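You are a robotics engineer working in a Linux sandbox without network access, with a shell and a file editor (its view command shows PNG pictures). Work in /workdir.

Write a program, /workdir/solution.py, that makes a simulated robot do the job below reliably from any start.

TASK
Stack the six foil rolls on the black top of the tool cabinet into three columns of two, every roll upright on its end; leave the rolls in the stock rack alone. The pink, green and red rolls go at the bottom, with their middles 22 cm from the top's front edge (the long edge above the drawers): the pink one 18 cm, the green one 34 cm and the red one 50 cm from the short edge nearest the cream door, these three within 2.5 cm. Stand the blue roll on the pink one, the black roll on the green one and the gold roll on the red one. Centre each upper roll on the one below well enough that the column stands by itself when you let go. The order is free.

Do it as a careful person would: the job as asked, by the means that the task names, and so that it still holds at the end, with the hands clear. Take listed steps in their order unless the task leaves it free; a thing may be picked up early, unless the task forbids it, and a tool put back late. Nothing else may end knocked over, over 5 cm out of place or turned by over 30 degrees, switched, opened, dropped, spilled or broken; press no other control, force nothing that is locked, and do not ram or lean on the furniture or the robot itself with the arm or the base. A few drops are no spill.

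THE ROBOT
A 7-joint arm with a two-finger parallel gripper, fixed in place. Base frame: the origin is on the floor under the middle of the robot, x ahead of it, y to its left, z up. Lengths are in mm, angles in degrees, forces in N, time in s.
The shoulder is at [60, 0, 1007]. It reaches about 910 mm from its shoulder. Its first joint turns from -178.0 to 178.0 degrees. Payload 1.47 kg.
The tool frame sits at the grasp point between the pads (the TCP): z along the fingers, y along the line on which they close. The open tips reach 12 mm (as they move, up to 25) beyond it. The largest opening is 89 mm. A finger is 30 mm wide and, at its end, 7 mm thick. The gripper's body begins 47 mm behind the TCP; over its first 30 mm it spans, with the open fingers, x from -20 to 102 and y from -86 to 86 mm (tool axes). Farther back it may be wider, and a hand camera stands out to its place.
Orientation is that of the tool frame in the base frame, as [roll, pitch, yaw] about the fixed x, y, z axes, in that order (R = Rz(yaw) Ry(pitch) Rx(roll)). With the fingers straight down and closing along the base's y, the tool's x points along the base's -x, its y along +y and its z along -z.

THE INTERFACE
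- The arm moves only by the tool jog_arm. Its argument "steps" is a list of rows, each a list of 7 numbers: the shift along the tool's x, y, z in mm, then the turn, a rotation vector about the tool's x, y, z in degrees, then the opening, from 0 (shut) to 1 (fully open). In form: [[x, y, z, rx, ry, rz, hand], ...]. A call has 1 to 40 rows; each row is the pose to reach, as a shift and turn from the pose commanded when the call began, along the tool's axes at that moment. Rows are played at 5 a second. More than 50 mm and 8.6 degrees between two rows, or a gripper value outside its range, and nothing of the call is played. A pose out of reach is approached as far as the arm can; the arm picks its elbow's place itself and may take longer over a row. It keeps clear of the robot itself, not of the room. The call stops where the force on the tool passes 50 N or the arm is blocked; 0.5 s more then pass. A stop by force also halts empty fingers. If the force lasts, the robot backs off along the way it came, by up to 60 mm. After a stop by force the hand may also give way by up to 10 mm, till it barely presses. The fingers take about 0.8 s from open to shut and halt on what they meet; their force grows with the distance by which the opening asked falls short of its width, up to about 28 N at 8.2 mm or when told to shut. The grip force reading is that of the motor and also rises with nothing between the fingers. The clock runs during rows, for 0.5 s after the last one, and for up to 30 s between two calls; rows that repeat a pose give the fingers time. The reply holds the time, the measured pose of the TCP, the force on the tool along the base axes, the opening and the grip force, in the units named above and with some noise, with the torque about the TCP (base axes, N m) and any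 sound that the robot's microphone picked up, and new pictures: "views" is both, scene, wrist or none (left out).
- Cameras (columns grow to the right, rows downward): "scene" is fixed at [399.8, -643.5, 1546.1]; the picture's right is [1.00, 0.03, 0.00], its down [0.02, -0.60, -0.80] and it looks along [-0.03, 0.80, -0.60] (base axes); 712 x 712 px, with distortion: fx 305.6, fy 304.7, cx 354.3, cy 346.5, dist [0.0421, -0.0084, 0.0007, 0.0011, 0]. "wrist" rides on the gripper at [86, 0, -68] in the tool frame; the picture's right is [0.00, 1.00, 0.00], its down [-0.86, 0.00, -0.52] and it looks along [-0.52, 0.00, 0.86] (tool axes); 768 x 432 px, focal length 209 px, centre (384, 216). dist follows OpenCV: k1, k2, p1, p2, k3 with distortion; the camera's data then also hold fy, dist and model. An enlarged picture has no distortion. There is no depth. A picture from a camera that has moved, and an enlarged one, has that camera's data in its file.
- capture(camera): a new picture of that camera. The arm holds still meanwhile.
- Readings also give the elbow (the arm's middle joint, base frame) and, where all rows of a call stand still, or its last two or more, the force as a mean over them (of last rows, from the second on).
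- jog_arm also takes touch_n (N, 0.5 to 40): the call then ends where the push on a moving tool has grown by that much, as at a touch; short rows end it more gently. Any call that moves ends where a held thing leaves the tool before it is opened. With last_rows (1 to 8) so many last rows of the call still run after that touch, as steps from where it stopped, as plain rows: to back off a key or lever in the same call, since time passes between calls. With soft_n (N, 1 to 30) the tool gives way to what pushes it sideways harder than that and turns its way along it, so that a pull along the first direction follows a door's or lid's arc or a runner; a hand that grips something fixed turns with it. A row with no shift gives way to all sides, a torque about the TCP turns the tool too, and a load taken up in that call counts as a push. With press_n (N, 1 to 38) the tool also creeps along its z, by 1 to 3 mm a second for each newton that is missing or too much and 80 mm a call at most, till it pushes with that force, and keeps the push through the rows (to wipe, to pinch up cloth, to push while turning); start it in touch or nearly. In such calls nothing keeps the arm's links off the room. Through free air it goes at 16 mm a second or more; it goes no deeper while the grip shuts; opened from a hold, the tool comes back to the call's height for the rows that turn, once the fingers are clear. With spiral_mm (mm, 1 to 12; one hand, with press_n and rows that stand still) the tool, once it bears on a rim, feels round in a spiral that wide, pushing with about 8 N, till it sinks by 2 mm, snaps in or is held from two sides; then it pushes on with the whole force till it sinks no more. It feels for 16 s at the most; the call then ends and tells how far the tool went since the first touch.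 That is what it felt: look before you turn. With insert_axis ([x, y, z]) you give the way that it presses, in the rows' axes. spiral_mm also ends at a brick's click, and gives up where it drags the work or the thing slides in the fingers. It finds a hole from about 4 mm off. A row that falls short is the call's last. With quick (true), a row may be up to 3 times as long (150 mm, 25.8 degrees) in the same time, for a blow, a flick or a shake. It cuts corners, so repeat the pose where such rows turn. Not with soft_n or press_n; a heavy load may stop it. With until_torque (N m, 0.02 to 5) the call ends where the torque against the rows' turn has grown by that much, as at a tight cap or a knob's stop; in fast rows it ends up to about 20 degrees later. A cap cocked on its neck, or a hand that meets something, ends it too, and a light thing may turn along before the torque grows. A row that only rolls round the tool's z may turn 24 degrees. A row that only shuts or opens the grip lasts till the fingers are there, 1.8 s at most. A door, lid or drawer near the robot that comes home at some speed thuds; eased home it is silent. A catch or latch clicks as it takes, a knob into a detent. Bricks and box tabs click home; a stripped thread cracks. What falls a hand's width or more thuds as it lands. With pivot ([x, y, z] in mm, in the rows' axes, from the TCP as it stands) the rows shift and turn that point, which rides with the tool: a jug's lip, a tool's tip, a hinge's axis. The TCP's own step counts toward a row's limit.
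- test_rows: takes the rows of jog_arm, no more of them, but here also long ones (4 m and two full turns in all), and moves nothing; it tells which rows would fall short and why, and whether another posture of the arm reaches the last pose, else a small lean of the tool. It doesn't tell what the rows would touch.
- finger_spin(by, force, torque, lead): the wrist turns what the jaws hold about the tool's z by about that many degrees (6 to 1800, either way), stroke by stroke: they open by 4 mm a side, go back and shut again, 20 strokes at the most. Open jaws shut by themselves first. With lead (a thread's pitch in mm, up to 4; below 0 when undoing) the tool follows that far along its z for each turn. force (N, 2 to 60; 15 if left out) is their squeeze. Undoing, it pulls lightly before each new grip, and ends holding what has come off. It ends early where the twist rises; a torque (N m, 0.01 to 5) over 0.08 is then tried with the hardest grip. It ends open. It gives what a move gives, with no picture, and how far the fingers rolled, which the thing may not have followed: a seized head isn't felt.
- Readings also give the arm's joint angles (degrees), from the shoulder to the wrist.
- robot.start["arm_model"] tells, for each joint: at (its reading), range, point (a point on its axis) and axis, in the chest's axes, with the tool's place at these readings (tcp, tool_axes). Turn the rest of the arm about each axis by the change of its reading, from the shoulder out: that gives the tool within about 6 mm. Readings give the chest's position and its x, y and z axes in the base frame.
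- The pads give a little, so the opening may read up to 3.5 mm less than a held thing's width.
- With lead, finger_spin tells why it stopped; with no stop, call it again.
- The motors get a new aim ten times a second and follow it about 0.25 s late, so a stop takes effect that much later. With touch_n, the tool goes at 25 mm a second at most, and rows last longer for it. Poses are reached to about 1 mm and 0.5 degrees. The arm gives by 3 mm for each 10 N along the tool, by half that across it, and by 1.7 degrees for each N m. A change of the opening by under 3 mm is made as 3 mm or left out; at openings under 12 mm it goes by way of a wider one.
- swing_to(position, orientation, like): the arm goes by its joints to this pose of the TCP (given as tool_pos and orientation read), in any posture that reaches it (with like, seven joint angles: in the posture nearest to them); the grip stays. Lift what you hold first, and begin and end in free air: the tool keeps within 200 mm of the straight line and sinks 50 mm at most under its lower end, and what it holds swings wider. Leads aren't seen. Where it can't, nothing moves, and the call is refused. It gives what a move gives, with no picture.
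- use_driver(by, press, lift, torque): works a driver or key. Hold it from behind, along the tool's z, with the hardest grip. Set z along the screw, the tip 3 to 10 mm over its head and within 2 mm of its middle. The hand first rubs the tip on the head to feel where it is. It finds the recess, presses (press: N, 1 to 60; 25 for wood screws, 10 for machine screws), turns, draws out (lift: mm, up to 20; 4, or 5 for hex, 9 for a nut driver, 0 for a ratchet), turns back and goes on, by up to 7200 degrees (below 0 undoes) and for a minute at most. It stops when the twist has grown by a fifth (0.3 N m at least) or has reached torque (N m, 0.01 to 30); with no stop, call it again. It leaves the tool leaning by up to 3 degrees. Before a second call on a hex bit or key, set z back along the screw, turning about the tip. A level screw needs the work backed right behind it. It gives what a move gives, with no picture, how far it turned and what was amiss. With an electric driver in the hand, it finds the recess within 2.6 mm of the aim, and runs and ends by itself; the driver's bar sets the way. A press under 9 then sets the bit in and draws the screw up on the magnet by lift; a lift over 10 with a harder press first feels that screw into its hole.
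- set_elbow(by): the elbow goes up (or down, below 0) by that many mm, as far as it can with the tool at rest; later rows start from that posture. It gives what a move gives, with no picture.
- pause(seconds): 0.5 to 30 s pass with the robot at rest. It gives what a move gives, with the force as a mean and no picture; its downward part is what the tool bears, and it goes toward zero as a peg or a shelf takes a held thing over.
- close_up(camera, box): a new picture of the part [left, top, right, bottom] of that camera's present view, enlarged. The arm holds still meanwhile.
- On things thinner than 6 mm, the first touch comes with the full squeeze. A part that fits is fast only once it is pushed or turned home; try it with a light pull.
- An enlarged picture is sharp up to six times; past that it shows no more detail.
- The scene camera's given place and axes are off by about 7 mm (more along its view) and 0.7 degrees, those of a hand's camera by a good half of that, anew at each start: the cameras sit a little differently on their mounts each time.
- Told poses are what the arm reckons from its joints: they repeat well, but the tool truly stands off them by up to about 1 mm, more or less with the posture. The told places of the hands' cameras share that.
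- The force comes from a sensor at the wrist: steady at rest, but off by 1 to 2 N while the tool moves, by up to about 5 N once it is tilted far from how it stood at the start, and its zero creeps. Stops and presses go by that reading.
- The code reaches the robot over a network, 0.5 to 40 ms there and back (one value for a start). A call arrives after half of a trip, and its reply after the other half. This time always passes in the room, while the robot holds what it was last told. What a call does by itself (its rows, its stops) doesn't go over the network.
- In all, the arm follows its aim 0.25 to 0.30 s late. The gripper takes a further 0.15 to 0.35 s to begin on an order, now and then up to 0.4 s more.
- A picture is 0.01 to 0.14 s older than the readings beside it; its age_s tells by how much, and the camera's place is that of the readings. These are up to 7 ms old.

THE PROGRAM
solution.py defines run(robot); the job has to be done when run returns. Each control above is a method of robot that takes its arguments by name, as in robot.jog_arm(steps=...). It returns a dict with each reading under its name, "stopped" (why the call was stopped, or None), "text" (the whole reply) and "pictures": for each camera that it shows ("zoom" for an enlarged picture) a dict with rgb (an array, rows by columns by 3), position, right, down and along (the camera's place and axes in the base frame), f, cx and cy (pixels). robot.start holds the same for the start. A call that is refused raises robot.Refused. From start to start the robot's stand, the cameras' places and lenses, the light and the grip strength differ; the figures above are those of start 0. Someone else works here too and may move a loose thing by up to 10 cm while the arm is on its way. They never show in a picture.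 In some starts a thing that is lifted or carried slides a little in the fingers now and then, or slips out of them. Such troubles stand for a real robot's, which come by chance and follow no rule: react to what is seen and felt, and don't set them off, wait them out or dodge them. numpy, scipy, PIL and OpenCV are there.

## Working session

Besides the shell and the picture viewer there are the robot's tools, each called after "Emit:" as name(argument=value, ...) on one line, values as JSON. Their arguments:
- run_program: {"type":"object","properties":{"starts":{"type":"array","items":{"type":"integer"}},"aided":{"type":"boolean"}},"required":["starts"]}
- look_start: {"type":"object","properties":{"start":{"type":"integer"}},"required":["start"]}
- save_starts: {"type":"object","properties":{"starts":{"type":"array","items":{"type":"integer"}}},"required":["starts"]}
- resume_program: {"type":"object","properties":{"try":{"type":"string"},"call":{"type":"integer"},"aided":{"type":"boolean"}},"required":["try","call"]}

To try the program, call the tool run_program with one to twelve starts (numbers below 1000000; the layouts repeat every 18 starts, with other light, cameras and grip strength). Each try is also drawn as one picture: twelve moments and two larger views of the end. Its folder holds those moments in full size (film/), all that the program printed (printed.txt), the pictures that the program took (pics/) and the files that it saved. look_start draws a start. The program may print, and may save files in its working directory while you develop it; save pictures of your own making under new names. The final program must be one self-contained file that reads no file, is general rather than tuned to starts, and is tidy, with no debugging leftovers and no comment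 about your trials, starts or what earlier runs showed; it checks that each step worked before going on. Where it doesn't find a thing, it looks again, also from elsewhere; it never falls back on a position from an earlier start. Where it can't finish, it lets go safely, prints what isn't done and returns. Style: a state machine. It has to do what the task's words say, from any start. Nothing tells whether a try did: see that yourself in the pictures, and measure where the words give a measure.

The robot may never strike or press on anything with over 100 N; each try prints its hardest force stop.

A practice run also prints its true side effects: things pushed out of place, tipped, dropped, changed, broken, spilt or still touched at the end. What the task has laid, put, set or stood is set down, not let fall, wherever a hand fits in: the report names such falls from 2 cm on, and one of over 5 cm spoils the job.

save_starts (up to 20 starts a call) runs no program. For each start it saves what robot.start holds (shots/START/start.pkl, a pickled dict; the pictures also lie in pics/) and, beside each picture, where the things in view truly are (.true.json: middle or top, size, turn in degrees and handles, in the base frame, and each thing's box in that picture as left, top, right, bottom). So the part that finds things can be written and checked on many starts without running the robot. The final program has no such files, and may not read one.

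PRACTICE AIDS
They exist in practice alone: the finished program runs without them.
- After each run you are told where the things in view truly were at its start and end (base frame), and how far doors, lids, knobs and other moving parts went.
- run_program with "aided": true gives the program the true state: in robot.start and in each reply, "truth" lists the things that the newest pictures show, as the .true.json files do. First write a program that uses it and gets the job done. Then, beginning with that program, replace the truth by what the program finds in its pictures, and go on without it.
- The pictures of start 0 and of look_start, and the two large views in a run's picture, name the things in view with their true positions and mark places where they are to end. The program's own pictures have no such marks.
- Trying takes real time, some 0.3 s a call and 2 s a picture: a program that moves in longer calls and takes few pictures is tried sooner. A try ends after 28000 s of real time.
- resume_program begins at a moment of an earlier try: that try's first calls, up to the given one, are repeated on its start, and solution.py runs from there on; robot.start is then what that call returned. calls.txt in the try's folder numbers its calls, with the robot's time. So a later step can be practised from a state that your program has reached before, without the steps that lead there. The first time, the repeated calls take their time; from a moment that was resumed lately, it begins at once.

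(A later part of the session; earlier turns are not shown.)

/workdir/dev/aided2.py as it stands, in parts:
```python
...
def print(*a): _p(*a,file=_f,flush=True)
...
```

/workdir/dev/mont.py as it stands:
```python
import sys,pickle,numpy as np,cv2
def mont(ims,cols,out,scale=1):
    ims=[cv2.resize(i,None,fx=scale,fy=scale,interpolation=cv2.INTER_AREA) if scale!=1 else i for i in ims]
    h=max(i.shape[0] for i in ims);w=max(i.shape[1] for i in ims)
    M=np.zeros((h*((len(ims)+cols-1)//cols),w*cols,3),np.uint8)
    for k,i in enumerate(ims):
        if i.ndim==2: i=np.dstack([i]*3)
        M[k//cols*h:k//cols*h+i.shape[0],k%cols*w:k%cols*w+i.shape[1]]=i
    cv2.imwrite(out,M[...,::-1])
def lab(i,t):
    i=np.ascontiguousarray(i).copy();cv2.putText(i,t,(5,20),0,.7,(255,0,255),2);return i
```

View /tmp/a.png

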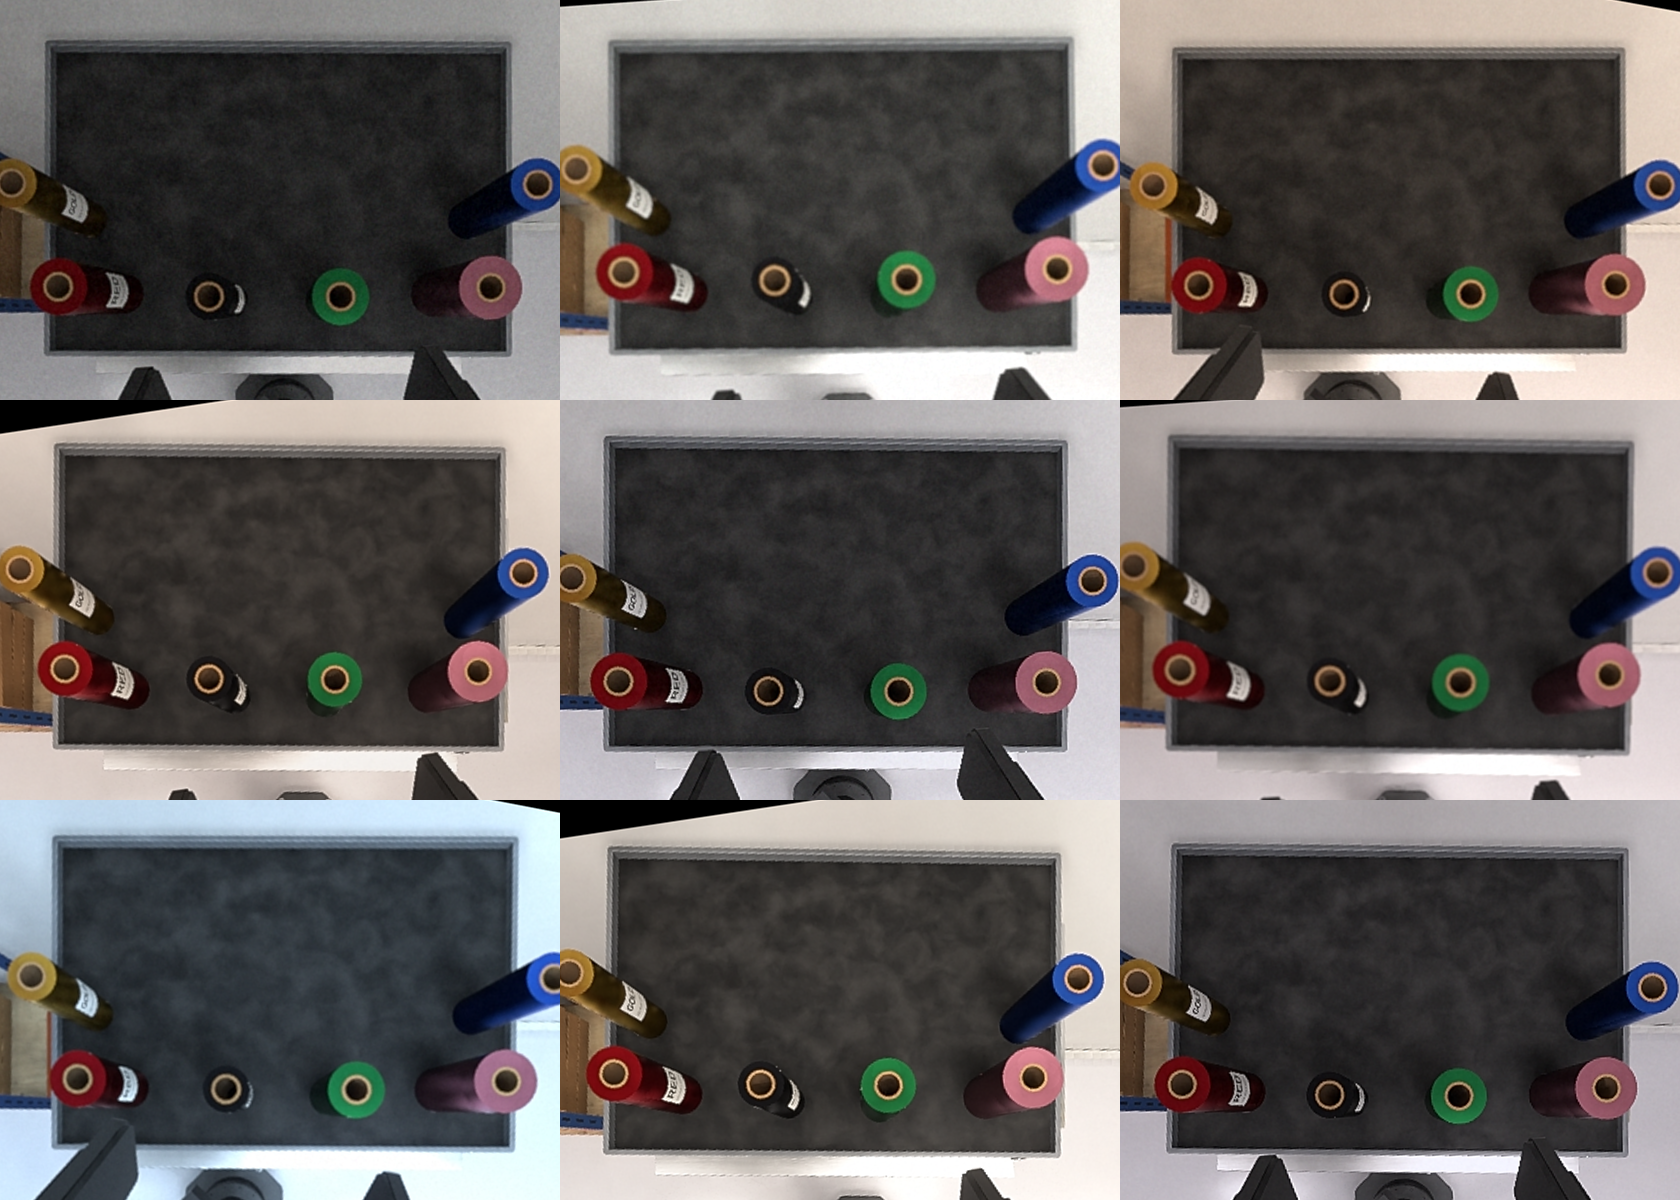

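```bash
cd /workdir; cat > dev/head.py <<'E'
"""Stack six foil rolls on the tool cabinet into three columns of two.

The wrist camera finds the rolls by the card cores in their ends, the black top by its
outline and the cream door by its colour. A state machine then moves one roll at a time,
looks at the result and picks the next move from what it has seen.

Lengths are in mm, angles in degrees, forces in N, all in the robot's base frame.
"""
from dataclasses import dataclass

import cv2
import numpy as np
from scipy.ndimage import gaussian_filter1d
from scipy.optimize import least_squares
from scipy.spatial.transform import Rotation

# The job: lower roll, upper roll, distance from the short edge nearest the door.
COLUMNS = (("pink", "blue", 180.0), ("green", "black", 340.0), ("red", "gold", 500.0))
FROM_FRONT = 220.0
COLOURS = tuple(name for column in COLUMNS for name in column[:2])

# The things.
ROLL_LENGTH = 125.0
ROLL_RADII = (22.0, 37.0)
CORE_INNER, CORE_OUTER = 12.7, 15.7
RIM_WIDTH = 11.0

UP = np.array([0.0, 0.0, 1.0])


E
cat > dev/vision.py <<'E'
# ---------------------------------------------------------------- seeing

class View:
    """A wrist picture, its pose corrected by the mount's error (turn in degrees, shift)."""

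    def __init__(self, picture, mount):
        told = np.column_stack([picture["right"], picture["down"], picture["along"]])
        self.picture = picture
        self.rgb = picture["rgb"]
        self.axes = told @ Rotation.from_rotvec(mount[:3], degrees=True).as_matrix()
        self.origin = np.asarray(picture["position"]) + told @ mount[3:]
        self.focal = picture["f"]
        self.centre = np.array([picture["cx"], picture["cy"]]) - 0.5

    def project(self, points):
        local = (points - self.origin) @ self.axes
        return self.centre + self.focal * local[..., :2] / np.maximum(local[..., 2:], 1e-3)

    def rays(self, pixels):
        flat = (pixels - self.centre) / self.focal
        return np.concatenate([flat, np.ones_like(flat[..., :1])], -1) @ self.axes.T

    def on_level(self, pixels, z):
        rays = self.rays(pixels)
        return self.origin + rays * (z - self.origin[2]) / np.minimum(rays[..., 2:], -0.05)

    def shows(self, points, border=0):
        pixels = self.project(points)
        return ((pixels >= border) & (pixels < np.array(self.rgb.shape[1::-1]) - border)).all(-1)

    def sample(self, points):
        """The picture's colours at a two-dimensional array of points."""
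        pixels = np.clip(self.project(points), -10, 2000).astype(np.float32)
        return cv2.remap(self.rgb.astype(np.float32), pixels[..., 0], pixels[..., 1],
                         cv2.INTER_CUBIC, borderMode=cv2.BORDER_REPLICATE).clip(0, 255)


@dataclass
class Sighting:
    """The upper end of an upright roll in one picture."""
    colour: str
    point: np.ndarray    # its middle, on the level that was searched
    pixel: np.ndarray
    height: float        # its height as judged from the core's apparent size
    radius: float
    quality: float


def level_grid(middle, half, pitch):
    steps = np.arange(-half, half + pitch / 2, pitch)
    x, y = np.meshgrid(middle[0] + steps, middle[1] + steps)
    return np.stack([x, y, np.full_like(x, middle[2])], -1)


def ring_candidates(view, middle, half, pitch=1.5):
    """Places on a level where the edges run round in a circle of the core's size."""
    grid = level_grid(middle, half, pitch)
    image = cv2.GaussianBlur(view.sample(grid), (0, 0), 0.8)
    gx = cv2.Sobel(image, cv2.CV_32F, 1, 0) / 8
    gy = cv2.Sobel(image, cv2.CV_32F, 0, 1) / 8
    tensor = cv2.GaussianBlur(np.dstack([(gx * gx - gy * gy).sum(2), (2 * gx * gy).sum(2),
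                                         (gx * gx + gy * gy).sum(2)]), (0, 0), 0.8)
    weight = view.shows(grid) / (tensor[..., 2] + np.float32(12.0))
    reach = int(CORE_OUTER / pitch) + 3
    x, y = np.meshgrid(*[np.arange(-reach, reach + 1) * pitch] * 2)
    band = np.exp(-0.5 * ((np.hypot(x, y) - (CORE_INNER + CORE_OUTER) / 2) / 2.0) ** 4)
    band /= band.sum()
    angle = 2 * np.arctan2(y, x)
    score = (cv2.filter2D(tensor[..., 0] * weight, -1, band * np.cos(angle))
             + cv2.filter2D(tensor[..., 1] * weight, -1, band * np.sin(angle)))
    peaks = (score > 0.4) & (score == cv2.dilate(score, np.ones((15, 15))))
    return grid[peaks][np.argsort(-score[peaks])][:30]


def polar_patch(view, point, radii):
    angles = np.linspace(0, 2 * np.pi, 48, endpoint=False)
    spokes = np.column_stack([np.cos(angles), np.sin(angles), 0 * angles])
    return spokes[:, :2], view.sample(point + spokes[:, None] * radii[:, None])


def fit_core(view, point, scale=1.0):
    """Fit the core's two edges; gives middle, relative size and the share of spokes that agree."""
    point = np.array(point, float)
    radii = np.arange(7.0, 22.0, 0.2)
    blur = max(0.35, 0.35 * np.linalg.norm(point - view.origin) / view.focal) / 0.2
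    for window in (2.4, 1.8, 1.4, 1.4):
        spokes, patch = polar_patch(view, point, radii * scale)
        slope = gaussian_filter1d(patch, blur, axis=1, order=1)
        rows, misses, weights = [], [], []
        for edge, strength in ((CORE_INNER, slope.sum(2).clip(0) / 3 ** 0.5),
                               (CORE_OUTER, np.linalg.norm(slope, axis=2))):
            offset = radii - edge
            near = (np.abs(offset) <= window) & (np.abs(radii - edge) <= np.abs(
                radii - (CORE_INNER + CORE_OUTER - edge)) + (edge == CORE_INNER) * 3)
            peak = strength[:, near].max(1) + 1e-6
            sharp = (strength[:, near] / peak[:, None]) ** 8 + 1e-9
            misses.append(sharp @ offset[near] / sharp.sum(1))
            weights.append(np.minimum(peak / (np.median(peak) + 0.3), 1.0))
            rows.append(np.column_stack([spokes, np.full(len(spokes), edge)]))
        rows, misses, weights = np.vstack(rows), np.concatenate(misses), np.concatenate(weights)
        trust = weights
        for _ in range(4):
            step = np.linalg.lstsq(rows * trust[:, None], misses * trust, rcond=None)[0]
            left = misses - rows @ step
            trust = weights / np.hypot(1, left / 0.5)
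        point[:2] += step[:2] * scale
        scale *= 1 + step[2]
    return point, scale, float(np.mean(np.abs(left) < 0.75))


def name_colour(face, core):
    """The foil's colour, from the colours round a roll's end and that of its core."""
    hsv = cv2.cvtColor(face[None].astype(np.float32) / 255, cv2.COLOR_RGB2HSV)[0]
    hue, saturation, value = hsv.T
    chroma = saturation * value * 255 / core.max()
    vivid = chroma > 0.2
    warm = vivid & ((hue > 285) | (hue < 18))
    votes = {
        "black": ~vivid & (value * 255 < 0.6 * core.max()),
        "gold": vivid & (hue > 28) & (hue < 70) & (saturation > 0.4),
        "green": vivid & (hue > 105) & (hue < 175) & (saturation > 0.4),
        "blue": vivid & (hue > 200) & (hue < 250) & (saturation > 0.5),
        "red": warm & (saturation > 0.66),
        "pink": warm & (saturation <= 0.66),
    }
    name = max(votes, key=lambda key: votes[key].mean())
    return name if votes[name].mean() > 0.5 else None


def read_end(view, guess):
    """Measure the roll's end that is near the guess, if there is one."""
    point, scale, quality = fit_core(view, guess)
    if quality < 0.55 or not 0.85 < scale < 1.18 or not view.shows(point, 6):
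        return None
    radii = np.arange(0.0, 40.0, 0.5)
    _, patch = polar_patch(view, point, radii * scale)
    profile = np.median(patch, axis=0)
    hole = profile[radii < CORE_INNER - 3].mean(0)
    core = profile[np.abs(radii - (CORE_INNER + CORE_OUTER) / 2) < 0.8].mean(0)
    if core.sum() < 1.15 * hole.sum() or core[0] < 1.05 * core[2]:
        return None
    colour = name_colour(patch[:, (radii > CORE_OUTER + 3) & (radii < ROLL_RADII[0] + 1)].mean(1), core)
    if colour is None:
        return None
    edge = np.median(np.linalg.norm(gaussian_filter1d(patch, 1.5, axis=1, order=1), axis=2), axis=0)
    outer = (radii >= ROLL_RADII[0]) & (radii <= ROLL_RADII[1])
    height = view.origin[2] + (point[2] - view.origin[2]) / scale
    return Sighting(colour, point, view.project(point), height,
                    radii[outer][edge[outer].argmax()], quality)


def find_ends(view, middle, half):
    """All roll ends that lie on the level of `middle`, up to `half` from it."""
    found = (read_end(view, guess) for guess in ring_candidates(view, middle, half))
    return distinct([end for end in found if end])


def distinct(ends):
    kept = []
    for end in sorted(ends, key=lambda e: -e.quality):
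        if all(np.linalg.norm(end.pixel - other.pixel) > 6 for other in kept):
            kept.append(end)
    return kept


def find_group(view):
    """The most varied group of upright rolls at one height, that height being unknown."""
    ends = []
    for depth in np.geomspace(170, 480, 9):
        ends += find_ends(view, view.origin - depth * UP, 1.5 * depth)
    ends = distinct(ends)
    best = {}
    for seed in ends:
        place = view.on_level(seed.pixel, seed.height)
        group = {}
        for end in sorted(ends, key=lambda e: -np.linalg.norm(e.pixel - seed.pixel)):
            near = np.linalg.norm(view.on_level(end.pixel, seed.height) - place) < 450
            if near and abs(end.height - seed.height) < 0.1 * (view.origin[2] - seed.height):
                group[end.colour] = end
        if len(group) > len(best):
            best = group
    if not best:
        return {}
    z = np.median([end.height for end in best.values()])
    return {name: view.on_level(end.pixel, z) for name, end in best.items()}


def calibrate(records, places):
    """Fit the camera mount's error and the rolls' places to (picture, colour, pixel) records."""
    names = list(places)

    def misses(x):
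        points = dict(zip(names, x[6:].reshape(-1, 3)))
        seen = [View(picture, x[:6]).project(points[name]) - pixel for picture, name, pixel in records]
        heights = x[8::3]
        return np.concatenate([np.ravel(seen) / 0.4, x[:3] / 1.0, x[3:6] / 8.0,
                               (heights - heights.mean()) / 1.0])

    x = np.concatenate([np.zeros(6), *(places[name] for name in names)])
    for loss, scale in (("soft_l1", 3.0), ("cauchy", 2.0)):
        x = least_squares(misses, x, loss=loss, f_scale=scale, x_scale="jac", max_nfev=60).x
    error = 0.4 * np.median(np.abs(misses(x)[:2 * len(records)]))
    return x[:6], dict(zip(names, x[6:].reshape(-1, 3))), error


@dataclass
class Top:
    """The black top: `along` runs with its long edges, `across` from the front to the back."""
    middle: np.ndarray
    along: np.ndarray
    across: np.ndarray
    half: np.ndarray

    def local(self, points):
        return (points - self.middle) @ np.column_stack([self.along, self.across])

    def point(self, along, across):
        return self.middle + along * self.along + across * self.across

    def inside(self, points):
        """How far the points are inside the top's outline."""
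        return (self.half - np.abs(self.local(points))).min(-1)


def find_top(view, feet, shoulder):
    """The dark rectangle that the rolls with these feet stand on, if all its edges show."""
    pitch = 2.0
    grid = level_grid(np.mean(feet, axis=0), 640, pitch)
    grey = cv2.GaussianBlur(view.sample(grid).mean(2), (0, 0), 1.0)
    distance = np.min([np.linalg.norm(grid - foot, axis=2) for foot in feet], axis=0)
    around = (distance > 40) & (distance < 90)
    dark = view.shows(grid) & (grey < 1.5 * np.median(grey[around]))
    dark = cv2.morphologyEx(dark.astype(np.uint8), cv2.MORPH_OPEN, np.ones((7, 7), np.uint8))
    _, labels = cv2.connectedComponents(dark)
    if not dark[around].any():
        return None
    region = grid[labels == np.bincount(labels[around & (dark > 0)]).argmax()]

    def cover(angle):
        counts, edges = np.histogram(region @ heading_vector(angle), 260, weights=None,
                                     range=np.array([-650, 650]) + region.mean(0) @ heading_vector(angle))
        return gaussian_filter1d(counts.astype(float), 1.0), edges

    angle = max(np.arange(0.0, 90.0, 1.0),
                key=lambda a: sum((np.diff(cover(a + turn)[0]) ** 2).sum() for turn in (0, 90)))
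    spans = []
    for turn in (0, 90):
        counts, edges = cover(angle + turn)
        full = np.flatnonzero(counts > 0.4 * counts.max())
        spans.append([edges[full[0]], edges[full[-1] + 1]])
    spans = np.array(spans)

    for _ in range(2):
        axes = [heading_vector(angle), heading_vector(angle + 90)]
        middle = spans[0].mean() * axes[0] + spans[1].mean() * axes[1] + grid[0, 0, 2] * UP
        half = np.diff(spans)[:, 0] / 2
        twist = []
        for k in (0, 1):
            for side, sign in enumerate((-1, 1)):
                run = np.cross(UP, sign * axes[k])
                line = fit_edge(view, middle + sign * half[k] * axes[k], sign * axes[k], run, half[1 - k])
                if line is None:
                    return None
                spans[k, side] += sign * line[0]
                twist.append((-np.degrees(line[1]), half[1 - k] ** 3))
        middle = spans[0].mean() * axes[0] + spans[1].mean() * axes[1] + grid[0, 0, 2] * UP
        half = np.diff(spans)[:, 0] / 2
        angle += np.average([t for t, _ in twist], weights=[w for _, w in twist])
        spans = np.array([middle @ heading_vector(angle + 90 * k) + np.array([-1, 1]) * half[k]
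                          for k in (0, 1)])
    across = heading_vector(angle + 90 * half.argmin())
    across *= np.sign(across @ (middle - shoulder))
    return Top(middle, np.cross(across, UP), across, np.sort(half)[::-1])


def fit_edge(view, middle, outward, run, half):
    """Offset and slope of the line at which the black gives way to the rim."""
    stations = np.linspace(-half + 20, half - 20, 60)
    offsets = np.arange(-30.0, 30.0, 0.5)
    points = middle + stations[:, None, None] * run + offsets[:, None] * outward
    colours = gaussian_filter1d(view.sample(points), 1.5, axis=1)
    grey = colours.mean(2)
    black = np.median(grey[:, :24])
    bright = grey > 1.5 * black
    first = bright.argmax(1)
    plain = np.ptp(colours[:, :24].mean(1) - np.median(colours[:, :24], axis=(0, 1)), axis=1) < 0.3 * black
    good = bright.any(1) & (first > 24) & plain & view.shows(points).all(1)
    if good.sum() < 15:
        return None
    x, y = stations[good], offsets[first[good]]
    line = least_squares(lambda p: p[0] + p[1] * x / half - y, [np.median(y), 0.0], loss="cauchy").x
    if np.sum(np.abs(line[0] + line[1] * x / half - y) < 2.5) < 15:
        return None
    return line[0], line[1] / half


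def cream_on_sides(view, top):
    """How much cream paint shows beyond the top's ends: against `along`, and with it."""
    image = cv2.GaussianBlur(view.rgb.astype(np.float32), (0, 0), 2.0)[::4, ::4]
    light = image.min(2)
    white = np.median(image[(light > np.percentile(light, 60)) & (image.max(2) < 250)], axis=0)
    red, green, blue = np.moveaxis(image / white + 1e-3, 2, 0)
    cream = (red > 0.55) & (np.abs(green / red - 0.985) < 0.045) & (np.abs(blue / red - 0.82) < 0.09)
    cream = cv2.erode(cream.astype(np.uint8), np.ones((3, 3), np.uint8)) > 0
    pixels = 4.0 * np.argwhere(cream)[:, ::-1]
    along = top.local(view.on_level(pixels, top.middle[2]))[:, 0]
    return np.array([np.sum(along < -top.half[0]), np.sum(along > top.half[0])])


def heading_vector(angle):
    return np.array([np.cos(np.radians(angle)), np.sin(np.radians(angle)), 0.0])


E
cat > /tmp/t1.py <<'E'
import pickle,time
exec(open('dev/head.py').read()+open('dev/vision.py').read())
np.set_printoptions(precision=1,suppress=True,linewidth=200)
for s in range(1,11):
    L=pickle.load(open(f'runs/006_start{s}/log.pkl','rb'))
    T={x['name'].split()[0]:np.array(x['centre'])+[0,0,63] for x in L[2][1]['truth'] if 'foil' in x['name']}
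    tt=np.array([x for x in L[2][1]['truth'] if 'cabinet top' in x['name']][0]['top'])
    pics=[L[i][1]['pictures']['wrist'] for i in (0,2,4,5,6,7)]
    t=time.time();G=find_group(View(pics[1],np.zeros(6)));t1=time.time()
    mid=np.mean(list(G.values()),0)
    rec=[]
    for p in pics:
        v=View(p,np.zeros(6))
        for e in find_ends(v,mid,420):
            if e.colour in G and np.linalg.norm(e.point-G[e.colour])<60: rec.append((p,e.colour,e.pixel))
    t2=time.time();m,P,err=calibrate(rec,G);t3=time.time()
    print(s,len(G),'z0 %.0f'%mid[2],len(rec),m,'err %.2f'%err,'mean',np.mean([P[n]-T[n] for n in P],0),'max',np.abs([P[n]-T[n] for n in P]).max(0),'t %.1f %.1f %.1f'%(t1-t,t2-t1,t3-t2))
    v=View(pics[1],m);top=find_top(v,[p-125*UP for p in P.values()],np.array([60,0,0]))
    if top: print('    ',top.middle-tt,top.half*2,'%.2f'%np.degrees(np.arctan2(top.along[1],top.along[0])),[cream_on_sides(View(p,m),top) for p in pics[:4]],[(e.colour,e.radius,round(e.height),round(e.quality,2)) for e in find_ends(v,np.mean(list(P.values()),0),420)] if s<3 else '')
    pickle.dump((m,P,top.__dict__ if top else None),open(f'/tmp/cal{s}.pkl','wb'))
E
python3 /tmp/t1.py 2>&1 | sed 's/np.float64//g; s/array//g'
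```

```text
1 6 z0 1085 22 [ 0.2  0.1 -0.2  0.8 -0.6  0.9] err 0.06 mean [-1.1 -1.2  4.9] max [1.4 2.1 5.4] t 1.5 0.7 0.1
     [-0.1 -3.9  4.9] [668.2 442.5] -44.94 [([   0, 1640]), ([  0, 904]), ([   0, 1182]), ([0, 0])] [('blue', (28.0), 1087, 1.0), ('green', (31.0), 1083, 1.0), ('black', (25.5), 1087, 1.0), ('red', (30.5), 1087, 1.0), ('pink', (34.5), 1081, 1.0), ('gold', (26.5), 1083, 1.0)]
2 2 z0 1078 6 [ 0.3  0.5  1.7  2.  12.5  6.5] err 0.06 mean [  6.6 -15.2   2. ] max [ 7.7 18.   2.2] t 1.5 0.8 0.0
     [  4.3 -21.9   2. ] [666.2 437.6] -46.21 [([   0, 1535]), ([  0, 877]), ([   0, 1181]), ([0, 0])] [('gold', (26.0), 1077, 0.91), ('gold', (36.0), 1078, 0.58)]
3 6 z0 1075 24 [ 0.2  0.1  0.2 -1.  -0.5 -5.6] err 0.04 mean [-0.4 -0.  -1. ] max [0.6 0.3 1.3] t 1.5 0.7 0.1
     [ 0.8 -3.6 -1. ] [668.7 442.1] -45.06 [([   0, 1900]), ([  0, 763]), ([   0, 1424]), ([  0, 418])] 
4 6 z0 1070 21 [ -0.1   0.2  -0.2  -0.5   2.3 -12.3] err 0.06 mean [ 0.4 -1.   2.4] max [1.6 2.6 3. ] t 1.4 0.7 0.1
     [-0.2 -1.7  2.4] [673.4 441.1] -45.10 [([   0, 1882]), ([  24, 1041]), ([   0, 1151]), ([0, 0])] 
5 6 z0 1081 24 [-0.1  0.4 -0.1  0.4  3.2 -1.5] err 0.04 mean [-0.1 -0.6  3.4] max [0.4 1.8 4.1] t 1.4 0.7 0.1
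     [-0.  -2.8  3.4] [670.6 442.5] -45.12 [([  0, 600]), ([  0, 958]), ([   0, 1199]), ([0, 0])] 
6 4 z0 1089 12 [-0.3  0.1 -0.6  0.7 -2.6 -1.4] err 0.05 mean [ 0.2 -0.6  4.8] max [0.9 0.8 4.8] t 1.5 0.7 0.1
     [ 0.7 -2.4  4.8] [670.1 440.5] -45.11 [([   0, 1870]), ([  0, 942]), ([   0, 1165]), ([0, 1])] 
7 6 z0 1084 22 [-0.3 -0.2 -0.2 -0.3  0.3  1. ] err 0.12 mean [ 2.1 -0.  -0.1] max [2.7 1.  1.2] t 1.6 0.7 0.1
     [ 4.  -3.  -0.1] [671.  443.4] -45.10 [([   0, 1912]), ([   0, 1251]), ([   0, 2081]), ([0, 0])] 
8 6 z0 1074 22 [ 0.3  0.5 -0.2  8.   0.1 -4.5] err 0.04 mean [ 0.9 -2.2 -0.7] max [2.4 3.4 0.9] t 1.5 0.7 0.1
     [ 2.1 -6.  -0.7] [668.5 441.4] -45.26 [([   0, 1322]), ([  26, 1066]), ([   0, 1160]), ([0, 0])] 
9 6 z0 1080 23 [ 0.5  0.1 -0.5  1.7  1.  -3.9] err 0.10 mean [0.1 0.7 3.1] max [0.3 1.2 3.4] t 1.4 0.7 0.2
     [ 1.6 -2.6  3.1] [669.3 443.4] -44.98 [([   0, 1489]), ([ 71, 936]), ([   0, 1189]), ([0, 0])] 
10 6 z0 1084 21 [-0.3 -0.2  0.3 -1.8 -1.9 -1.1] err 0.04 mean [0.4 0.8 2.1] max [1.4 1.4 2.7] t 1.6 0.8 0.1
     [ 2.6 -1.5  2.1] [669.6 442.6] -44.91 [([   0, 1929]), ([  0, 875]), ([   0, 1175]), ([0, 0])] 
```

```bash
cd /workdir; cat > /tmp/t2.py <<'E'
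import pickle,time
exec(open('dev/head.py').read()+open('dev/vision.py').read())
np.set_printoptions(precision=1,suppress=True,linewidth=200)
for s in (2,6):
    L=pickle.load(open(f'runs/006_start{s}/log.pkl','rb'))
    T={x['name'].split()[0]:np.array(x['centre'])+[0,0,63] for x in L[2][1]['truth'] if 'foil' in x['name']}
    v=View(L[2][1]['pictures']['wrist'],np.zeros(6))
    C=ring_candidates(v,np.mean(list(T.values()),0),420)
    print(len(C))
    for n,p in T.items():
        d=np.linalg.norm(C-p,axis=1);g=C[d.argmin()]
        pt,sc,q=fit_core(v,g)
        radii=np.arange(0.0, 24.0, 2)
        print(n,d.argmin(),d.min().round(),pt-p,round(sc,2),round(q,2),np.median(polar_patch(v,pt,radii)[1],0).mean(1).round(), read_end(v,g) is not None)
E
python3 /tmp/t2.py
```

```text
26
pink 4 9.0 [ 8.1 -5.4  0. ] 0.85 0.66 [ 32.  35.  37.  39.  37.  59. 119. 175. 167. 145. 148. 149.] False
blue 2 9.0 [ 8.9 -2.1  0. ] 1.03 0.5 [ 56.  53.  53.  55.  52.  55. 120. 181. 153. 103.  97. 101.] False
green 1 7.0 [ 5.7 -3.2  0. ] 1.02 0.54 [ 21.  23.  24.  27.  31.  34. 103. 161. 131.  81.  71.  73.] False
black 3 3.0 [ 3.2 -2.2  0. ] 1.04 0.52 [ 48.  47.  46.  45.  43.  43.  94. 151. 113.  39.  22.  24.] False
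red 0 1.0 [ 0.3 -0.7  0. ] 1.03 0.5 [ 59.  59.  58.  59.  56.  56. 102. 155. 123.  60.  46.  50.] False
gold 5 2.0 [-0.5  1.2  0. ] 1.0 0.84 [ 65.  66.  67.  66.  67.  61. 102. 146. 128. 103. 104. 107.] True
24
pink 4 4.0 [-2.1 -3.5  0. ] 0.81 0.56 [ 22.  22.  25.  27.  26.  37.  94. 140. 129. 121. 122. 124.] False
blue 1 5.0 [-0.5 -3.6  0. ] 1.02 0.61 [ 35.  36.  38.  39.  40.  40.  92. 140. 117.  81.  80.  83.] True
green 2 1.0 [-0.8 -1.1  0. ] 1.01 0.56 [ 18.  18.  19.  20.  21.  28.  85. 129.  99.  60.  55.  57.] True
black 0 1.0 [-0.6  1.   0. ] 1.02 0.51 [ 24.  25.  26.  26.  27.  27.  79. 126.  88.  25.  17.  19.] False
red 3 4.0 [-0.5  3.9  0. ] 1.03 0.58 [ 43.  43.  42.  43.  42.  41.  81. 123.  94.  47.  39.  42.] True
gold 5 5.0 [-0.8  4.8  0. ] 0.85 0.5 [ 44.  43.  43.  44.  43.  47.  75. 108. 103.  90.  92.  92.] False
```

```bash
cd /workdir; python3 - <<'E'
s=open('dev/vision.py').read()
a=s.index('def fit_core');b=s.index('def name_colour')
s=s[:a]+'''def fit_core(view, point):
    """Fit the core's two edges; gives middle, relative size and the share of spokes that agree."""
    point = np.array(point, float)
    edges = np.array([CORE_INNER, CORE_OUTER])
    radii = np.arange(5.0, 26.0, 0.2)
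    blur = max(0.35, 0.35 * np.linalg.norm(point - view.origin) / view.focal) / 0.2
    for window in (2.6, 2.0, 1.6, 1.6):
        spokes, patch = polar_patch(view, point, radii)
        slope = gaussian_filter1d(patch, blur, axis=1, order=1)
        card, foil = (patch[:, np.abs(radii - r).argmin()] for r in (edges.mean(), edges[1] + 3))
        to_foil = (foil - card) / (np.linalg.norm(foil - card, axis=1, keepdims=True) + 1e-3)
        rises = (slope.sum(2), (slope * to_foil[:, None]).sum(2))
        rows, misses, weights = [], [], []
        for k, rise in enumerate(rises):
            offset = radii - edges[k]
            near = np.abs(offset) <= window
            rise = rise[:, near].clip(0)
            peak = rise.max(1) + 1e-6
            sharp = (rise / peak[:, None]) ** 8 + 1e-9
            misses.append(sharp @ offset[near] / sharp.sum(1))
            weights.append(np.minimum(peak / (np.median(peak) + 0.3), 1.0))
            rows.append(np.column_stack([spokes, np.tile(np.eye(2)[k], (len(spokes), 1))]))
        rows, misses, weights = np.vstack(rows), np.concatenate(misses), np.concatenate(weights)
        trust = weights
        for _ in range(4):
            step = np.linalg.lstsq(rows * trust[:, None], misses * trust, rcond=None)[0]
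            left = misses - rows @ step
            trust = weights / np.hypot(1, left / 0.5)
        point[:2] += step[:2].clip(-window, window)
        edges = (edges + step[2:]).clip(8.0, 22.0)
    agree = np.mean((np.abs(left) < 0.75) & (weights > 0.2)) * (1.5 < edges[1] - edges[0] < 7.5)
    return point, edges.sum() / (CORE_INNER + CORE_OUTER), float(agree)


'''+s[b:]
open('dev/vision.py','w').write(s)
E
python3 /tmp/t1.py 2>&1 | sed 's/np.float64//g; s/array//g' | grep -v '^    '
cat > /tmp/t3.py <<'E'
import pickle,time,collections
exec(open('dev/head.py').read()+open('dev/vision.py').read())
np.set_printoptions(precision=1,suppress=True,linewidth=200)
S=collections.defaultdict(list)
for s in range(1,11):
    L=pickle.load(open(f'runs/006_start{s}/log.pkl','rb'));m=pickle.load(open(f'/tmp/cal{s}.pkl','rb'))[0]
    for t,r in L:
        w=t.split()
        if len(w)<2: continue
        T={x['name'].split()[0]:np.array(x['centre'])+[0,0,63] for x in r['truth'] if 'foil' in x['name']}
        if w[0] not in T: continue
        v=View(r['pictures']['wrist'],m)
        E=find_ends(v,T[w[0]]+[2,3,0],30)
        if len(E)!=1 or E[0].colour!=w[0]:
            C=ring_candidates(v,T[w[0]],30)
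            print(s,t,[e.colour for e in E],len(C),fit_core(v,C[0] if len(C) else T[w[0]])[1:]);continue
        e=E[0];S[w[1]].append([*(v.on_level(e.pixel,e.height)-T[w[0]]),e.quality*10]);S[w[0]].append([e.radius])
for k,a in S.items(): print(k,len(a),np.mean(a,0),np.min(a,0),np.max(a,0))
E
python3 /tmp/t3.py
```

```text
1 6 z0 1084 24 [ 0.1  0.1 -0.1  1.1 -0.9  1.5] err 0.04 mean [-0.8 -1.2  4.1] max [1.2 1.7 4.4] t 1.7 0.8 0.1
2 6 z0 1085 23 [ 0.3  0.1  0.4 -6.5  2.1  4.7] err 0.03 mean [-0.9 -0.   1.5] max [1.9 0.2 1.7] t 1.8 0.9 0.1
3 6 z0 1072 29 [ 0.2  0.1  0.2 -1.  -0.4 -5.4] err 0.04 mean [-0.3 -0.1 -1.3] max [0.5 0.4 1.6] t 1.7 0.8 0.2
4 6 z0 1070 23 [ -0.1   0.2  -0.2  -0.4   2.5 -12.6] err 0.05 mean [ 0.3 -0.6  2.3] max [1.2 1.2 2.5] t 1.6 0.8 0.1
5 6 z0 1081 24 [-0.   0.4 -0.1  0.8  2.9 -0.7] err 0.03 mean [ 0.6 -0.3  2.1] max [1.2 0.5 2.2] t 1.6 0.8 0.2
6 6 z0 1084 22 [-0.2  0.1 -0.6  0.9 -2.9 -0.3] err 0.02 mean [ 0.6 -0.3  3.2] max [1.  0.4 3.4] t 1.6 0.8 0.1
7 6 z0 1081 25 [-0.3 -0.2 -0.3 -0.6  0.6  0.6] err 0.09 mean [ 1.8 -0.1  0.2] max [2.3 0.9 0.6] t 1.7 0.8 0.2
8 6 z0 1074 24 [ 0.3  0.5 -0.2  8.1  0.1 -5. ] err 0.04 mean [ 0.9 -2.3 -0.2] max [2.6 3.7 0.6] t 1.7 0.8 0.1
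9 6 z0 1078 25 [ 0.5  0.1 -0.5  1.8  0.9 -3.7] err 0.09 mean [0.1 0.7 2.9] max [0.3 1.1 3.1] t 1.6 0.8 0.1
10 6 z0 1082 24 [-0.4 -0.2  0.3 -1.8 -2.2 -0.6] err 0.04 mean [0.5 1.  1.5] max [1.2 1.5 1.8] t 1.7 0.8 0.1
1 pink over [] 2 (np.float64(0.977624508359493), 0.9583333333333334)
1 pink lower [] 2 (np.float64(1.0436088626242197), 0.0)
1 gold down [] 1 (np.float64(1.004342818483395), 0.0)
1 gold lift [] 1 (np.float64(1.0009991978531754), 0.0)
1 gold raise [] 1 (np.float64(1.022760974546748), 0.90625)
1 gold carry [] 1 (np.float64(1.00176761730684), 0.0)
2 pink over [] 2 (np.float64(0.8297381683073204), 0.0)
2 pink lift [] 2 (np.float64(0.9873468733060778), 0.8541666666666666)
2 pink carry [] 1 (np.float64(0.9786240185345287), 0.0)
2 gold shut [] 1 (np.float64(0.9587224048615908), 0.0)
2 gold lift [] 1 (np.float64(0.9662300337235737), 0.0)
2 gold raise [] 1 (np.float64(0.9815630512034959), 0.8854166666666666)
2 gold lower [] 1 (np.float64(0.9434932873943047), 0.0)
3 pink over [] 1 (np.float64(0.8418924695574799), 0.0)
3 pink shut [] 2 (np.float64(0.9601215887588198), 0.84375)
3 pink lower [] 2 (np.float64(0.9597700204917661), 0.8958333333333334)
3 gold down [] 1 (np.float64(0.8686901870539951), 0.0)
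3 gold lower [] 1 (np.float64(0.9602108983351656), 0.90625)
4 pink over [] 1 (np.float64(0.8651379316116861), 0.0)
4 pink down [] 2 (np.float64(1.0227488429521463), 0.0)
4 pink lift [] 2 (np.float64(1.0250157131291417), 0.0)
4 gold down [] 1 (np.float64(0.9707503079866225), 0.0)
4 gold shut [] 1 (np.float64(0.9794007912587396), 0.0)
4 gold lift [] 1 (np.float64(0.9753333956734521), 0.0)
5 pink over [] 1 (np.float64(0.9778694548526448), 0.9479166666666666)
5 gold shut [] 1 (np.float64(1.0074021659604964), 0.8125)
5 gold lift [] 1 (np.float64(0.9803298011004413), 0.0)
5 gold raise [] 1 (np.float64(0.9028305263330865), 0.0)
5 gold carry [] 1 (np.float64(1.0025450668683091), 0.9166666666666666)
5 gold lower [] 1 (np.float64(0.997725178049041), 0.90625)
6 pink over [] 1 (np.float64(0.8345601703209988), 0.0)
6 pink carry [] 2 (np.float64(0.9016663153938224), 0.0)
6 gold shut [] 1 (np.float64(1.012084789029919), 0.0)
6 gold raise [] 1 (np.float64(0.9847465966946288), 0.0)
6 gold carry [] 1 (np.float64(0.978230122589315), 0.0)
7 pink over [] 1 (np.float64(0.8403313251884573), 0.0)
7 pink down [] 2 (np.float64(1.014107100791047), 0.0)
7 pink shut [] 2 (np.float64(1.012815812895056), 0.0)
7 pink lift [] 2 (np.float64(1.0047115567906921), 0.0)
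7 pink lower [] 2 (np.float64(1.0097117594472187), 0.0)
7 gold down [] 1 (np.float64(0.9664327941121563), 0.0)
7 gold lift [] 1 (np.float64(0.9777986013797709), 0.875)
7 gold raise [] 1 (np.float64(0.9643966978442757), 0.0)
7 gold lower [] 1 (np.float64(0.9427770211048463), 0.0)
8 pink over [] 1 (np.float64(0.866401637378484), 0.0)
8 pink shut [] 2 (np.float64(1.0075073214587438), 0.0)
8 pink lift [] 2 (np.float64(1.0075091424535656), 0.0)
8 pink carry [] 2 (np.float64(0.9793384202919903), 0.9166666666666666)
8 pink lower [] 2 (np.float64(0.8730573288557286), 0.0)
8 gold down [] 1 (np.float64(0.9576765261347884), 0.0)
8 gold shut [] 1 (np.float64(0.9521966269202081), 0.0)
8 gold lift [] 1 (np.float64(0.9594142600692366), 0.0)
8 gold raise [] 1 (np.float64(0.9566305489410536), 0.0)
8 gold lower [] 1 (np.float64(0.9338420866540269), 0.0)
9 pink over [] 1 (np.float64(0.982482657281632), 0.9479166666666666)
9 pink down [] 2 (np.float64(1.0493662332130256), 0.0)
9 pink carry [] 2 (np.float64(0.9077903391050656), 0.0)
9 pink lower [] 2 (np.float64(1.0285431435414274), 0.0)
9 gold shut [] 1 (np.float64(0.9912263485857307), 0.0)
9 gold lift [] 1 (np.float64(0.9761397039937186), 0.0)
9 gold raise [] 1 (np.float64(0.9884248668265475), 0.0)
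9 gold carry [] 1 (np.float64(1.006352487703201), 0.8958333333333334)
9 gold lower [] 1 (np.float64(0.9902321467406412), 0.0)
10 pink over [] 1 (np.float64(0.8536681460311906), 0.0)
10 gold lift [] 1 (np.float64(0.989644368725732), 0.0)
10 gold carry [] 1 (np.float64(0.9949617329696296), 0.9270833333333334)
over 50 [-0.1 -1.  -5.4  9.9] [ -2.2  -3.2 -16.4   8.1] [ 1.5  1.4 -1.  10. ]
red 80 [31.] [30.5] [32.]
near 60 [ 0.1 -0.6 -1.6  9.8] [-1.8 -3.  -6.8  8.6] [ 2.1  1.2  1.2 10. ]
down 52 [-0.1 -0.6  0.3  9.1] [-2.  -3.  -2.6  8.4] [1.6 1.1 2.5 9.6]
shut 51 [-0.1 -0.6  0.1  9. ] [-2.1 -3.1 -3.4  8.6] [1.6 1.1 2.4 9.4]
lift 48 [-0.2 -0.6 -0.2  8.9] [-2.  -3.2 -3.5  8.4] [1.5 1.  2.  9.4]
carry 51 [-0.3 -1.  -0.4  9.1] [-5.2 -6.3 -3.3  8.6] [1.6 1.1 2.3 9.9]
lower 49 [-0.1 -1.  -0.6  9.1] [-4.6 -5.5 -3.6  8.8] [1.9 1.  1.5 9.9]
back 60 [ 0.1 -0.6 -1.3  9.9] [-1.7 -3.1 -5.5  9.1] [ 1.9  1.   1.  10. ]
green 80 [30.6] [30.5] [31.]
pink 51 [34.2] [34.] [35.]
blue 90 [29.1] [28.5] [30.]
raise 23 [-0.4 -1.1 -0.3  8.9] [-2.3 -4.7 -3.5  8.6] [1.5 1.2 1.6 9.4]
black 90 [25.5] [25.] [26.5]
gold 53 [26.9] [26.] [28.]
```

```bash
cd /workdir; cat > /tmp/t4.py <<'E'
import pickle,sys;sys.path.insert(0,'dev')
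from mont import *
exec(open('dev/head.py').read()+open('dev/vision.py').read())
ims=[]
for s,tag in ((1,'pink over'),(2,'pink over'),(7,'pink over'),(1,'pink lower'),(7,'pink lift'),(8,'pink lower'),(1,'gold lift'),(2,'gold lift'),(5,'gold raise'),(8,'gold lower'),(4,'gold down'),(1,'black carry')):
    L=pickle.load(open(f'runs/006_start{s}/log.pkl','rb'));m=pickle.load(open(f'/tmp/cal{s}.pkl','rb'))[0]
    r=[r for t,r in L if t==tag][0]
    T={x['name'].split()[0]:np.array(x['centre'])+[0,0,63] for x in r['truth'] if 'foil' in x['name']}
    v=View(r['pictures']['wrist'],m)
    ims.append(v.sample(level_grid(T[tag.split()[0]],37,.33)).astype('u1'))
mont(ims,6,'/tmp/a.png')
E
python3 /tmp/t4.py
```

```text
(no output)
```

View /tmp/a.png

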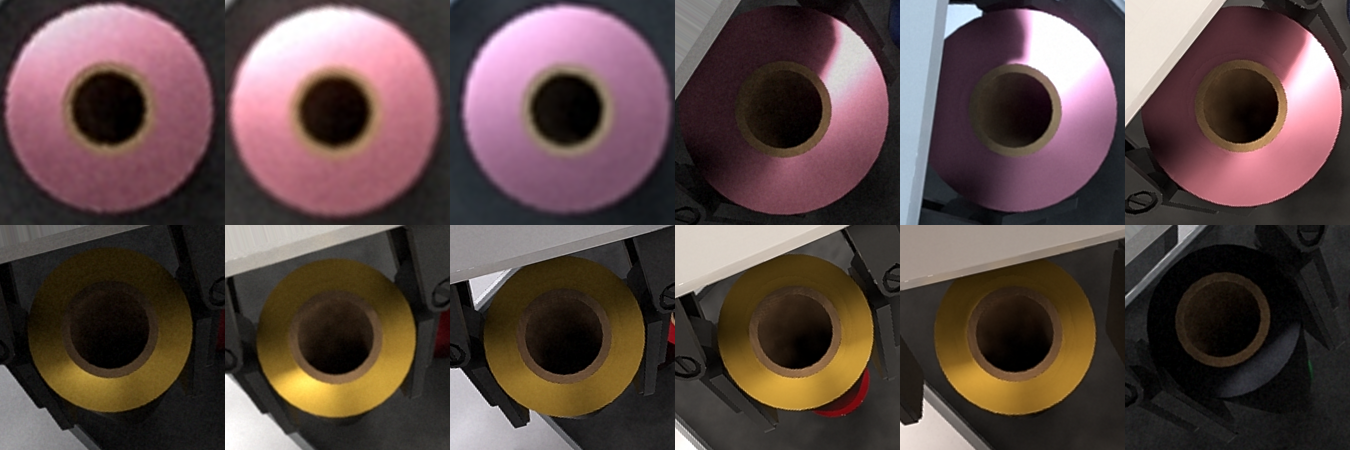

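```bash
cd /workdir; python3 - <<'E'
s=open('dev/vision.py').read()
a=s.index('def fit_core');b=s.index('def read_end')
s=s[:a]+'''def fit_core(view, point):
    """Fit the core's two edges; gives middle, relative size and the share of spokes that agree."""
    point = np.array(point, float)
    nominal = np.array([CORE_INNER, CORE_OUTER])
    radii = np.arange(5.0, 26.0, 0.2)
    blur = max(0.35, 0.35 * np.linalg.norm(point - view.origin) / view.focal) / 0.2

    def rises(patch, edges, blur):
        """Along each spoke: the step from hole to card, and that from card to foil."""
        slope = gaussian_filter1d(patch, blur, axis=1, order=1)
        card, foil = (patch[:, np.abs(radii - r).argmin()] for r in (edges.mean(), edges[1] + 3))
        brighter = unit(card) * ((foil - card) * unit(card)).sum(1, keepdims=True).clip(0)
        return [(slope * unit(change)[:, None]).sum(2).clip(0) for change in (card, foil - card - brighter)]

    def fit_of(edges):
        return np.prod([np.sqrt(rise[:, np.abs(radii - edge).argmin()]).mean()
                        for rise, edge in zip(rises(patch, edges, max(blur, 3.5)), edges)])

    spokes, patch = polar_patch(view, point, radii)
    edges = max((nominal * scale for scale in np.arange(0.82, 1.19, 0.04)), key=fit_of)
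    for window in (2.2, 1.8, 1.4, 1.4):
        spokes, patch = polar_patch(view, point, radii)
        rows, misses, weights = [], [], []
        for k, rise in enumerate(rises(patch, edges, blur)):
            offset = radii - edges[k]
            near = np.abs(offset) <= window
            peak = rise[:, near].max(1) + 1e-6
            sharp = (rise[:, near] / peak[:, None]) ** 8 + 1e-9
            misses.append(sharp @ offset[near] / sharp.sum(1))
            weights.append(np.minimum(peak / (np.median(peak) + 0.1), 1.0))
            rows.append(np.column_stack([spokes, np.tile(np.eye(2)[k], (len(spokes), 1))]))
        rows, misses, weights = np.vstack(rows), np.concatenate(misses), np.concatenate(weights)
        trust = weights
        for _ in range(4):
            step = np.linalg.lstsq(rows * trust[:, None], misses * trust, rcond=None)[0]
            left = misses - rows @ step
            trust = weights / np.hypot(1, left / 0.4)
        point[:2] += step[:2].clip(-window, window)
        edges = (edges + step[2:]).clip(8.0, 22.0)
    agree = np.mean((np.abs(left) < 0.7) & (weights > 0.2)) * (1.0 < edges[1] - edges[0] < 7.5)
    return point, edges.sum() / nominal.sum(), float(agree)


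def foil_colours(colours):
    """For each coloured foil, which of these white-balanced colours could be it."""
    hsv = cv2.cvtColor(colours.astype(np.float32).reshape(1, -1, 3) / 255, cv2.COLOR_RGB2HSV)
    hue, saturation, _ = np.moveaxis(hsv.reshape(colours.shape), -1, 0)
    return {
        "gold": (hue > 30) & (hue < 68) & (saturation > 0.4),
        "green": (hue > 105) & (hue < 175) & (saturation > 0.4),
        "blue": (hue > 200) & (hue < 250) & (saturation > 0.5),
        "red": ((hue > 335) | (hue < 15)) & (saturation > 0.7),
        "pink": (hue > 300) & (saturation > 0.15) & (saturation <= 0.7),
    }


def name_colour(face, core):
    """The foil's colour, from the colours round a roll's end and that of its core."""
    vivid = np.ptp(face, axis=1) > 0.2 * core.max()
    votes = {name: (fits & vivid).mean() for name, fits in foil_colours(face).items()}
    votes["black"] = np.mean(~vivid & (face.max(1) < 0.7 * core.max()))
    name = max(votes, key=votes.get)
    return name if votes[name] > 0.45 else None


'''+s[b:]
s=s.replace('''        self.rgb = picture["rgb"]
''','').replace('''    def project(self, points):
        local''','''    @cached_property
    def rgb(self):
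        """The picture, balanced so that most of it is grey."""
        rgb = self.picture["rgb"].astype(np.float32)
        some = cv2.resize(rgb, None, fx=0.125, fy=0.125, interpolation=cv2.INTER_AREA).reshape(-1, 3)
        some = some[(some.max(1) < 250) & (some.min(1) > 15)]
        return rgb / np.median(some / some.mean(1, keepdims=True), axis=0) if len(some) else rgb

    def project(self, points):
        local''').replace('cv2.remap(self.rgb.astype(np.float32),','cv2.remap(self.rgb,').replace('.clip(0, 255)','.clip(0)').replace("view.rgb.astype(np.float32), (0, 0), 2.0",'view.picture["rgb"].astype(np.float32), (0, 0), 2.0')
s+='''def unit(vectors):
    return vectors / (np.linalg.norm(vectors, axis=-1, keepdims=True) + 1e-9)


'''
open('dev/vision.py','w').write(s)
h=open('dev/head.py').read().replace("from dataclasses import dataclass\n","from dataclasses import dataclass\nfrom functools import cached_property\n")
open('dev/head.py','w').write(h)
E
python3 /tmp/t1.py 2>&1 | sed 's/np.float64//g; s/array//g' | grep -v '^    ' | cut -c1-110; python3 /tmp/t3.py | tail -40
```

```text
1 6 z0 1084 24 [ 0.1  0.1 -0.1  1.1 -0.9  1.5] err 0.05 mean [-0.7 -1.2  4.1] max [1.1 1.6 4.4] t 2.5 1.1 0.1
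2 6 z0 1084 23 [ 0.3  0.1  0.4 -6.5  2.2  4.7] err 0.03 mean [-0.9 -0.1  1.5] max [1.9 0.2 1.7] t 2.7 1.3 0.1
3 6 z0 1072 28 [ 0.2  0.1  0.2 -1.  -0.4 -5.4] err 0.04 mean [-0.3 -0.1 -1.3] max [0.5 0.4 1.6] t 2.5 1.2 0.1
4 6 z0 1070 23 [ -0.1   0.2  -0.2  -0.4   2.5 -12.6] err 0.05 mean [ 0.3 -0.6  2.3] max [1.2 1.2 2.5] t 2.5 1.
5 6 z0 1081 24 [-0.   0.4 -0.1  0.8  2.9 -0.7] err 0.03 mean [ 0.6 -0.3  2.1] max [1.2 0.5 2.2] t 2.4 1.2 0.1
6 6 z0 1084 23 [-0.3  0.1 -0.6  0.8 -3.1  0. ] err 0.03 mean [ 0.7 -0.2  2.8] max [1.  0.4 2.9] t 2.4 1.3 0.1
7 6 z0 1081 27 [-0.3 -0.2 -0.3 -0.8  1.  -0.1] err 0.11 mean [ 1.4 -0.   1. ] max [1.9 0.9 1.6] t 2.7 1.3 0.2
8 6 z0 1074 23 [ 0.3  0.5 -0.2  8.1  0.2 -5. ] err 0.04 mean [ 1.  -2.3 -0.2] max [2.6 3.7 0.6] t 2.7 1.3 0.1
9 6 z0 1078 25 [ 0.5  0.1 -0.5  1.8  0.9 -3.8] err 0.09 mean [0.1 0.7 3. ] max [0.3 1.1 3.2] t 2.6 1.3 0.1
10 6 z0 1082 24 [-0.4 -0.2  0.3 -1.8 -2.2 -0.6] err 0.04 mean [0.5 1.  1.6] max [1.2 1.4 1.8] t 2.7 1.3 0.1
over 60 [-0.3 -1.  -6.  10. ] [ -2.2  -3.2 -13.2   9.5] [ 1.5  1.3 -1.1 10. ]
red 80 [31.] [30.5] [32.]
near 60 [ 0.1 -0.6 -1.6  9.8] [-1.8 -3.  -6.8  8.8] [ 2.2  1.2  1.1 10. ]
down 60 [-0.  -0.7  0.3  9.1] [-2.1 -3.  -2.7  8.5] [2.2 1.  2.5 9.5]
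shut 60 [-0.  -0.7 -0.   8.9] [-2.1 -3.1 -3.7  8.4] [2.1 1.1 2.4 9.4]
lift 60 [-0.2 -0.7 -0.2  8.9] [-2.1 -3.2 -3.4  8.4] [2.4 0.9 2.  9.3]
carry 60 [-0.3 -1.  -0.3  9.1] [-5.2 -6.3 -3.3  8.6] [1.5 1.1 2.3 9.9]
lower 60 [-0.  -0.9 -0.7  9.1] [-4.6 -5.5 -3.8  8.8] [1.9 1.  1.5 9.9]
back 60 [ 0.1 -0.6 -1.2  9.9] [-1.7 -3.  -5.5  9.3] [ 1.9  1.   1.  10. ]
green 80 [30.6] [30.5] [31.5]
pink 80 [34.4] [34.] [36.]
blue 90 [29.1] [28.5] [30.]
raise 30 [-0.2 -1.1 -0.3  8.9] [-2.3 -4.7 -3.7  8.6] [1.8 1.2 1.7 9.3]
black 90 [25.5] [25.] [26.5]
gold 90 [26.7] [26.] [28.]
```

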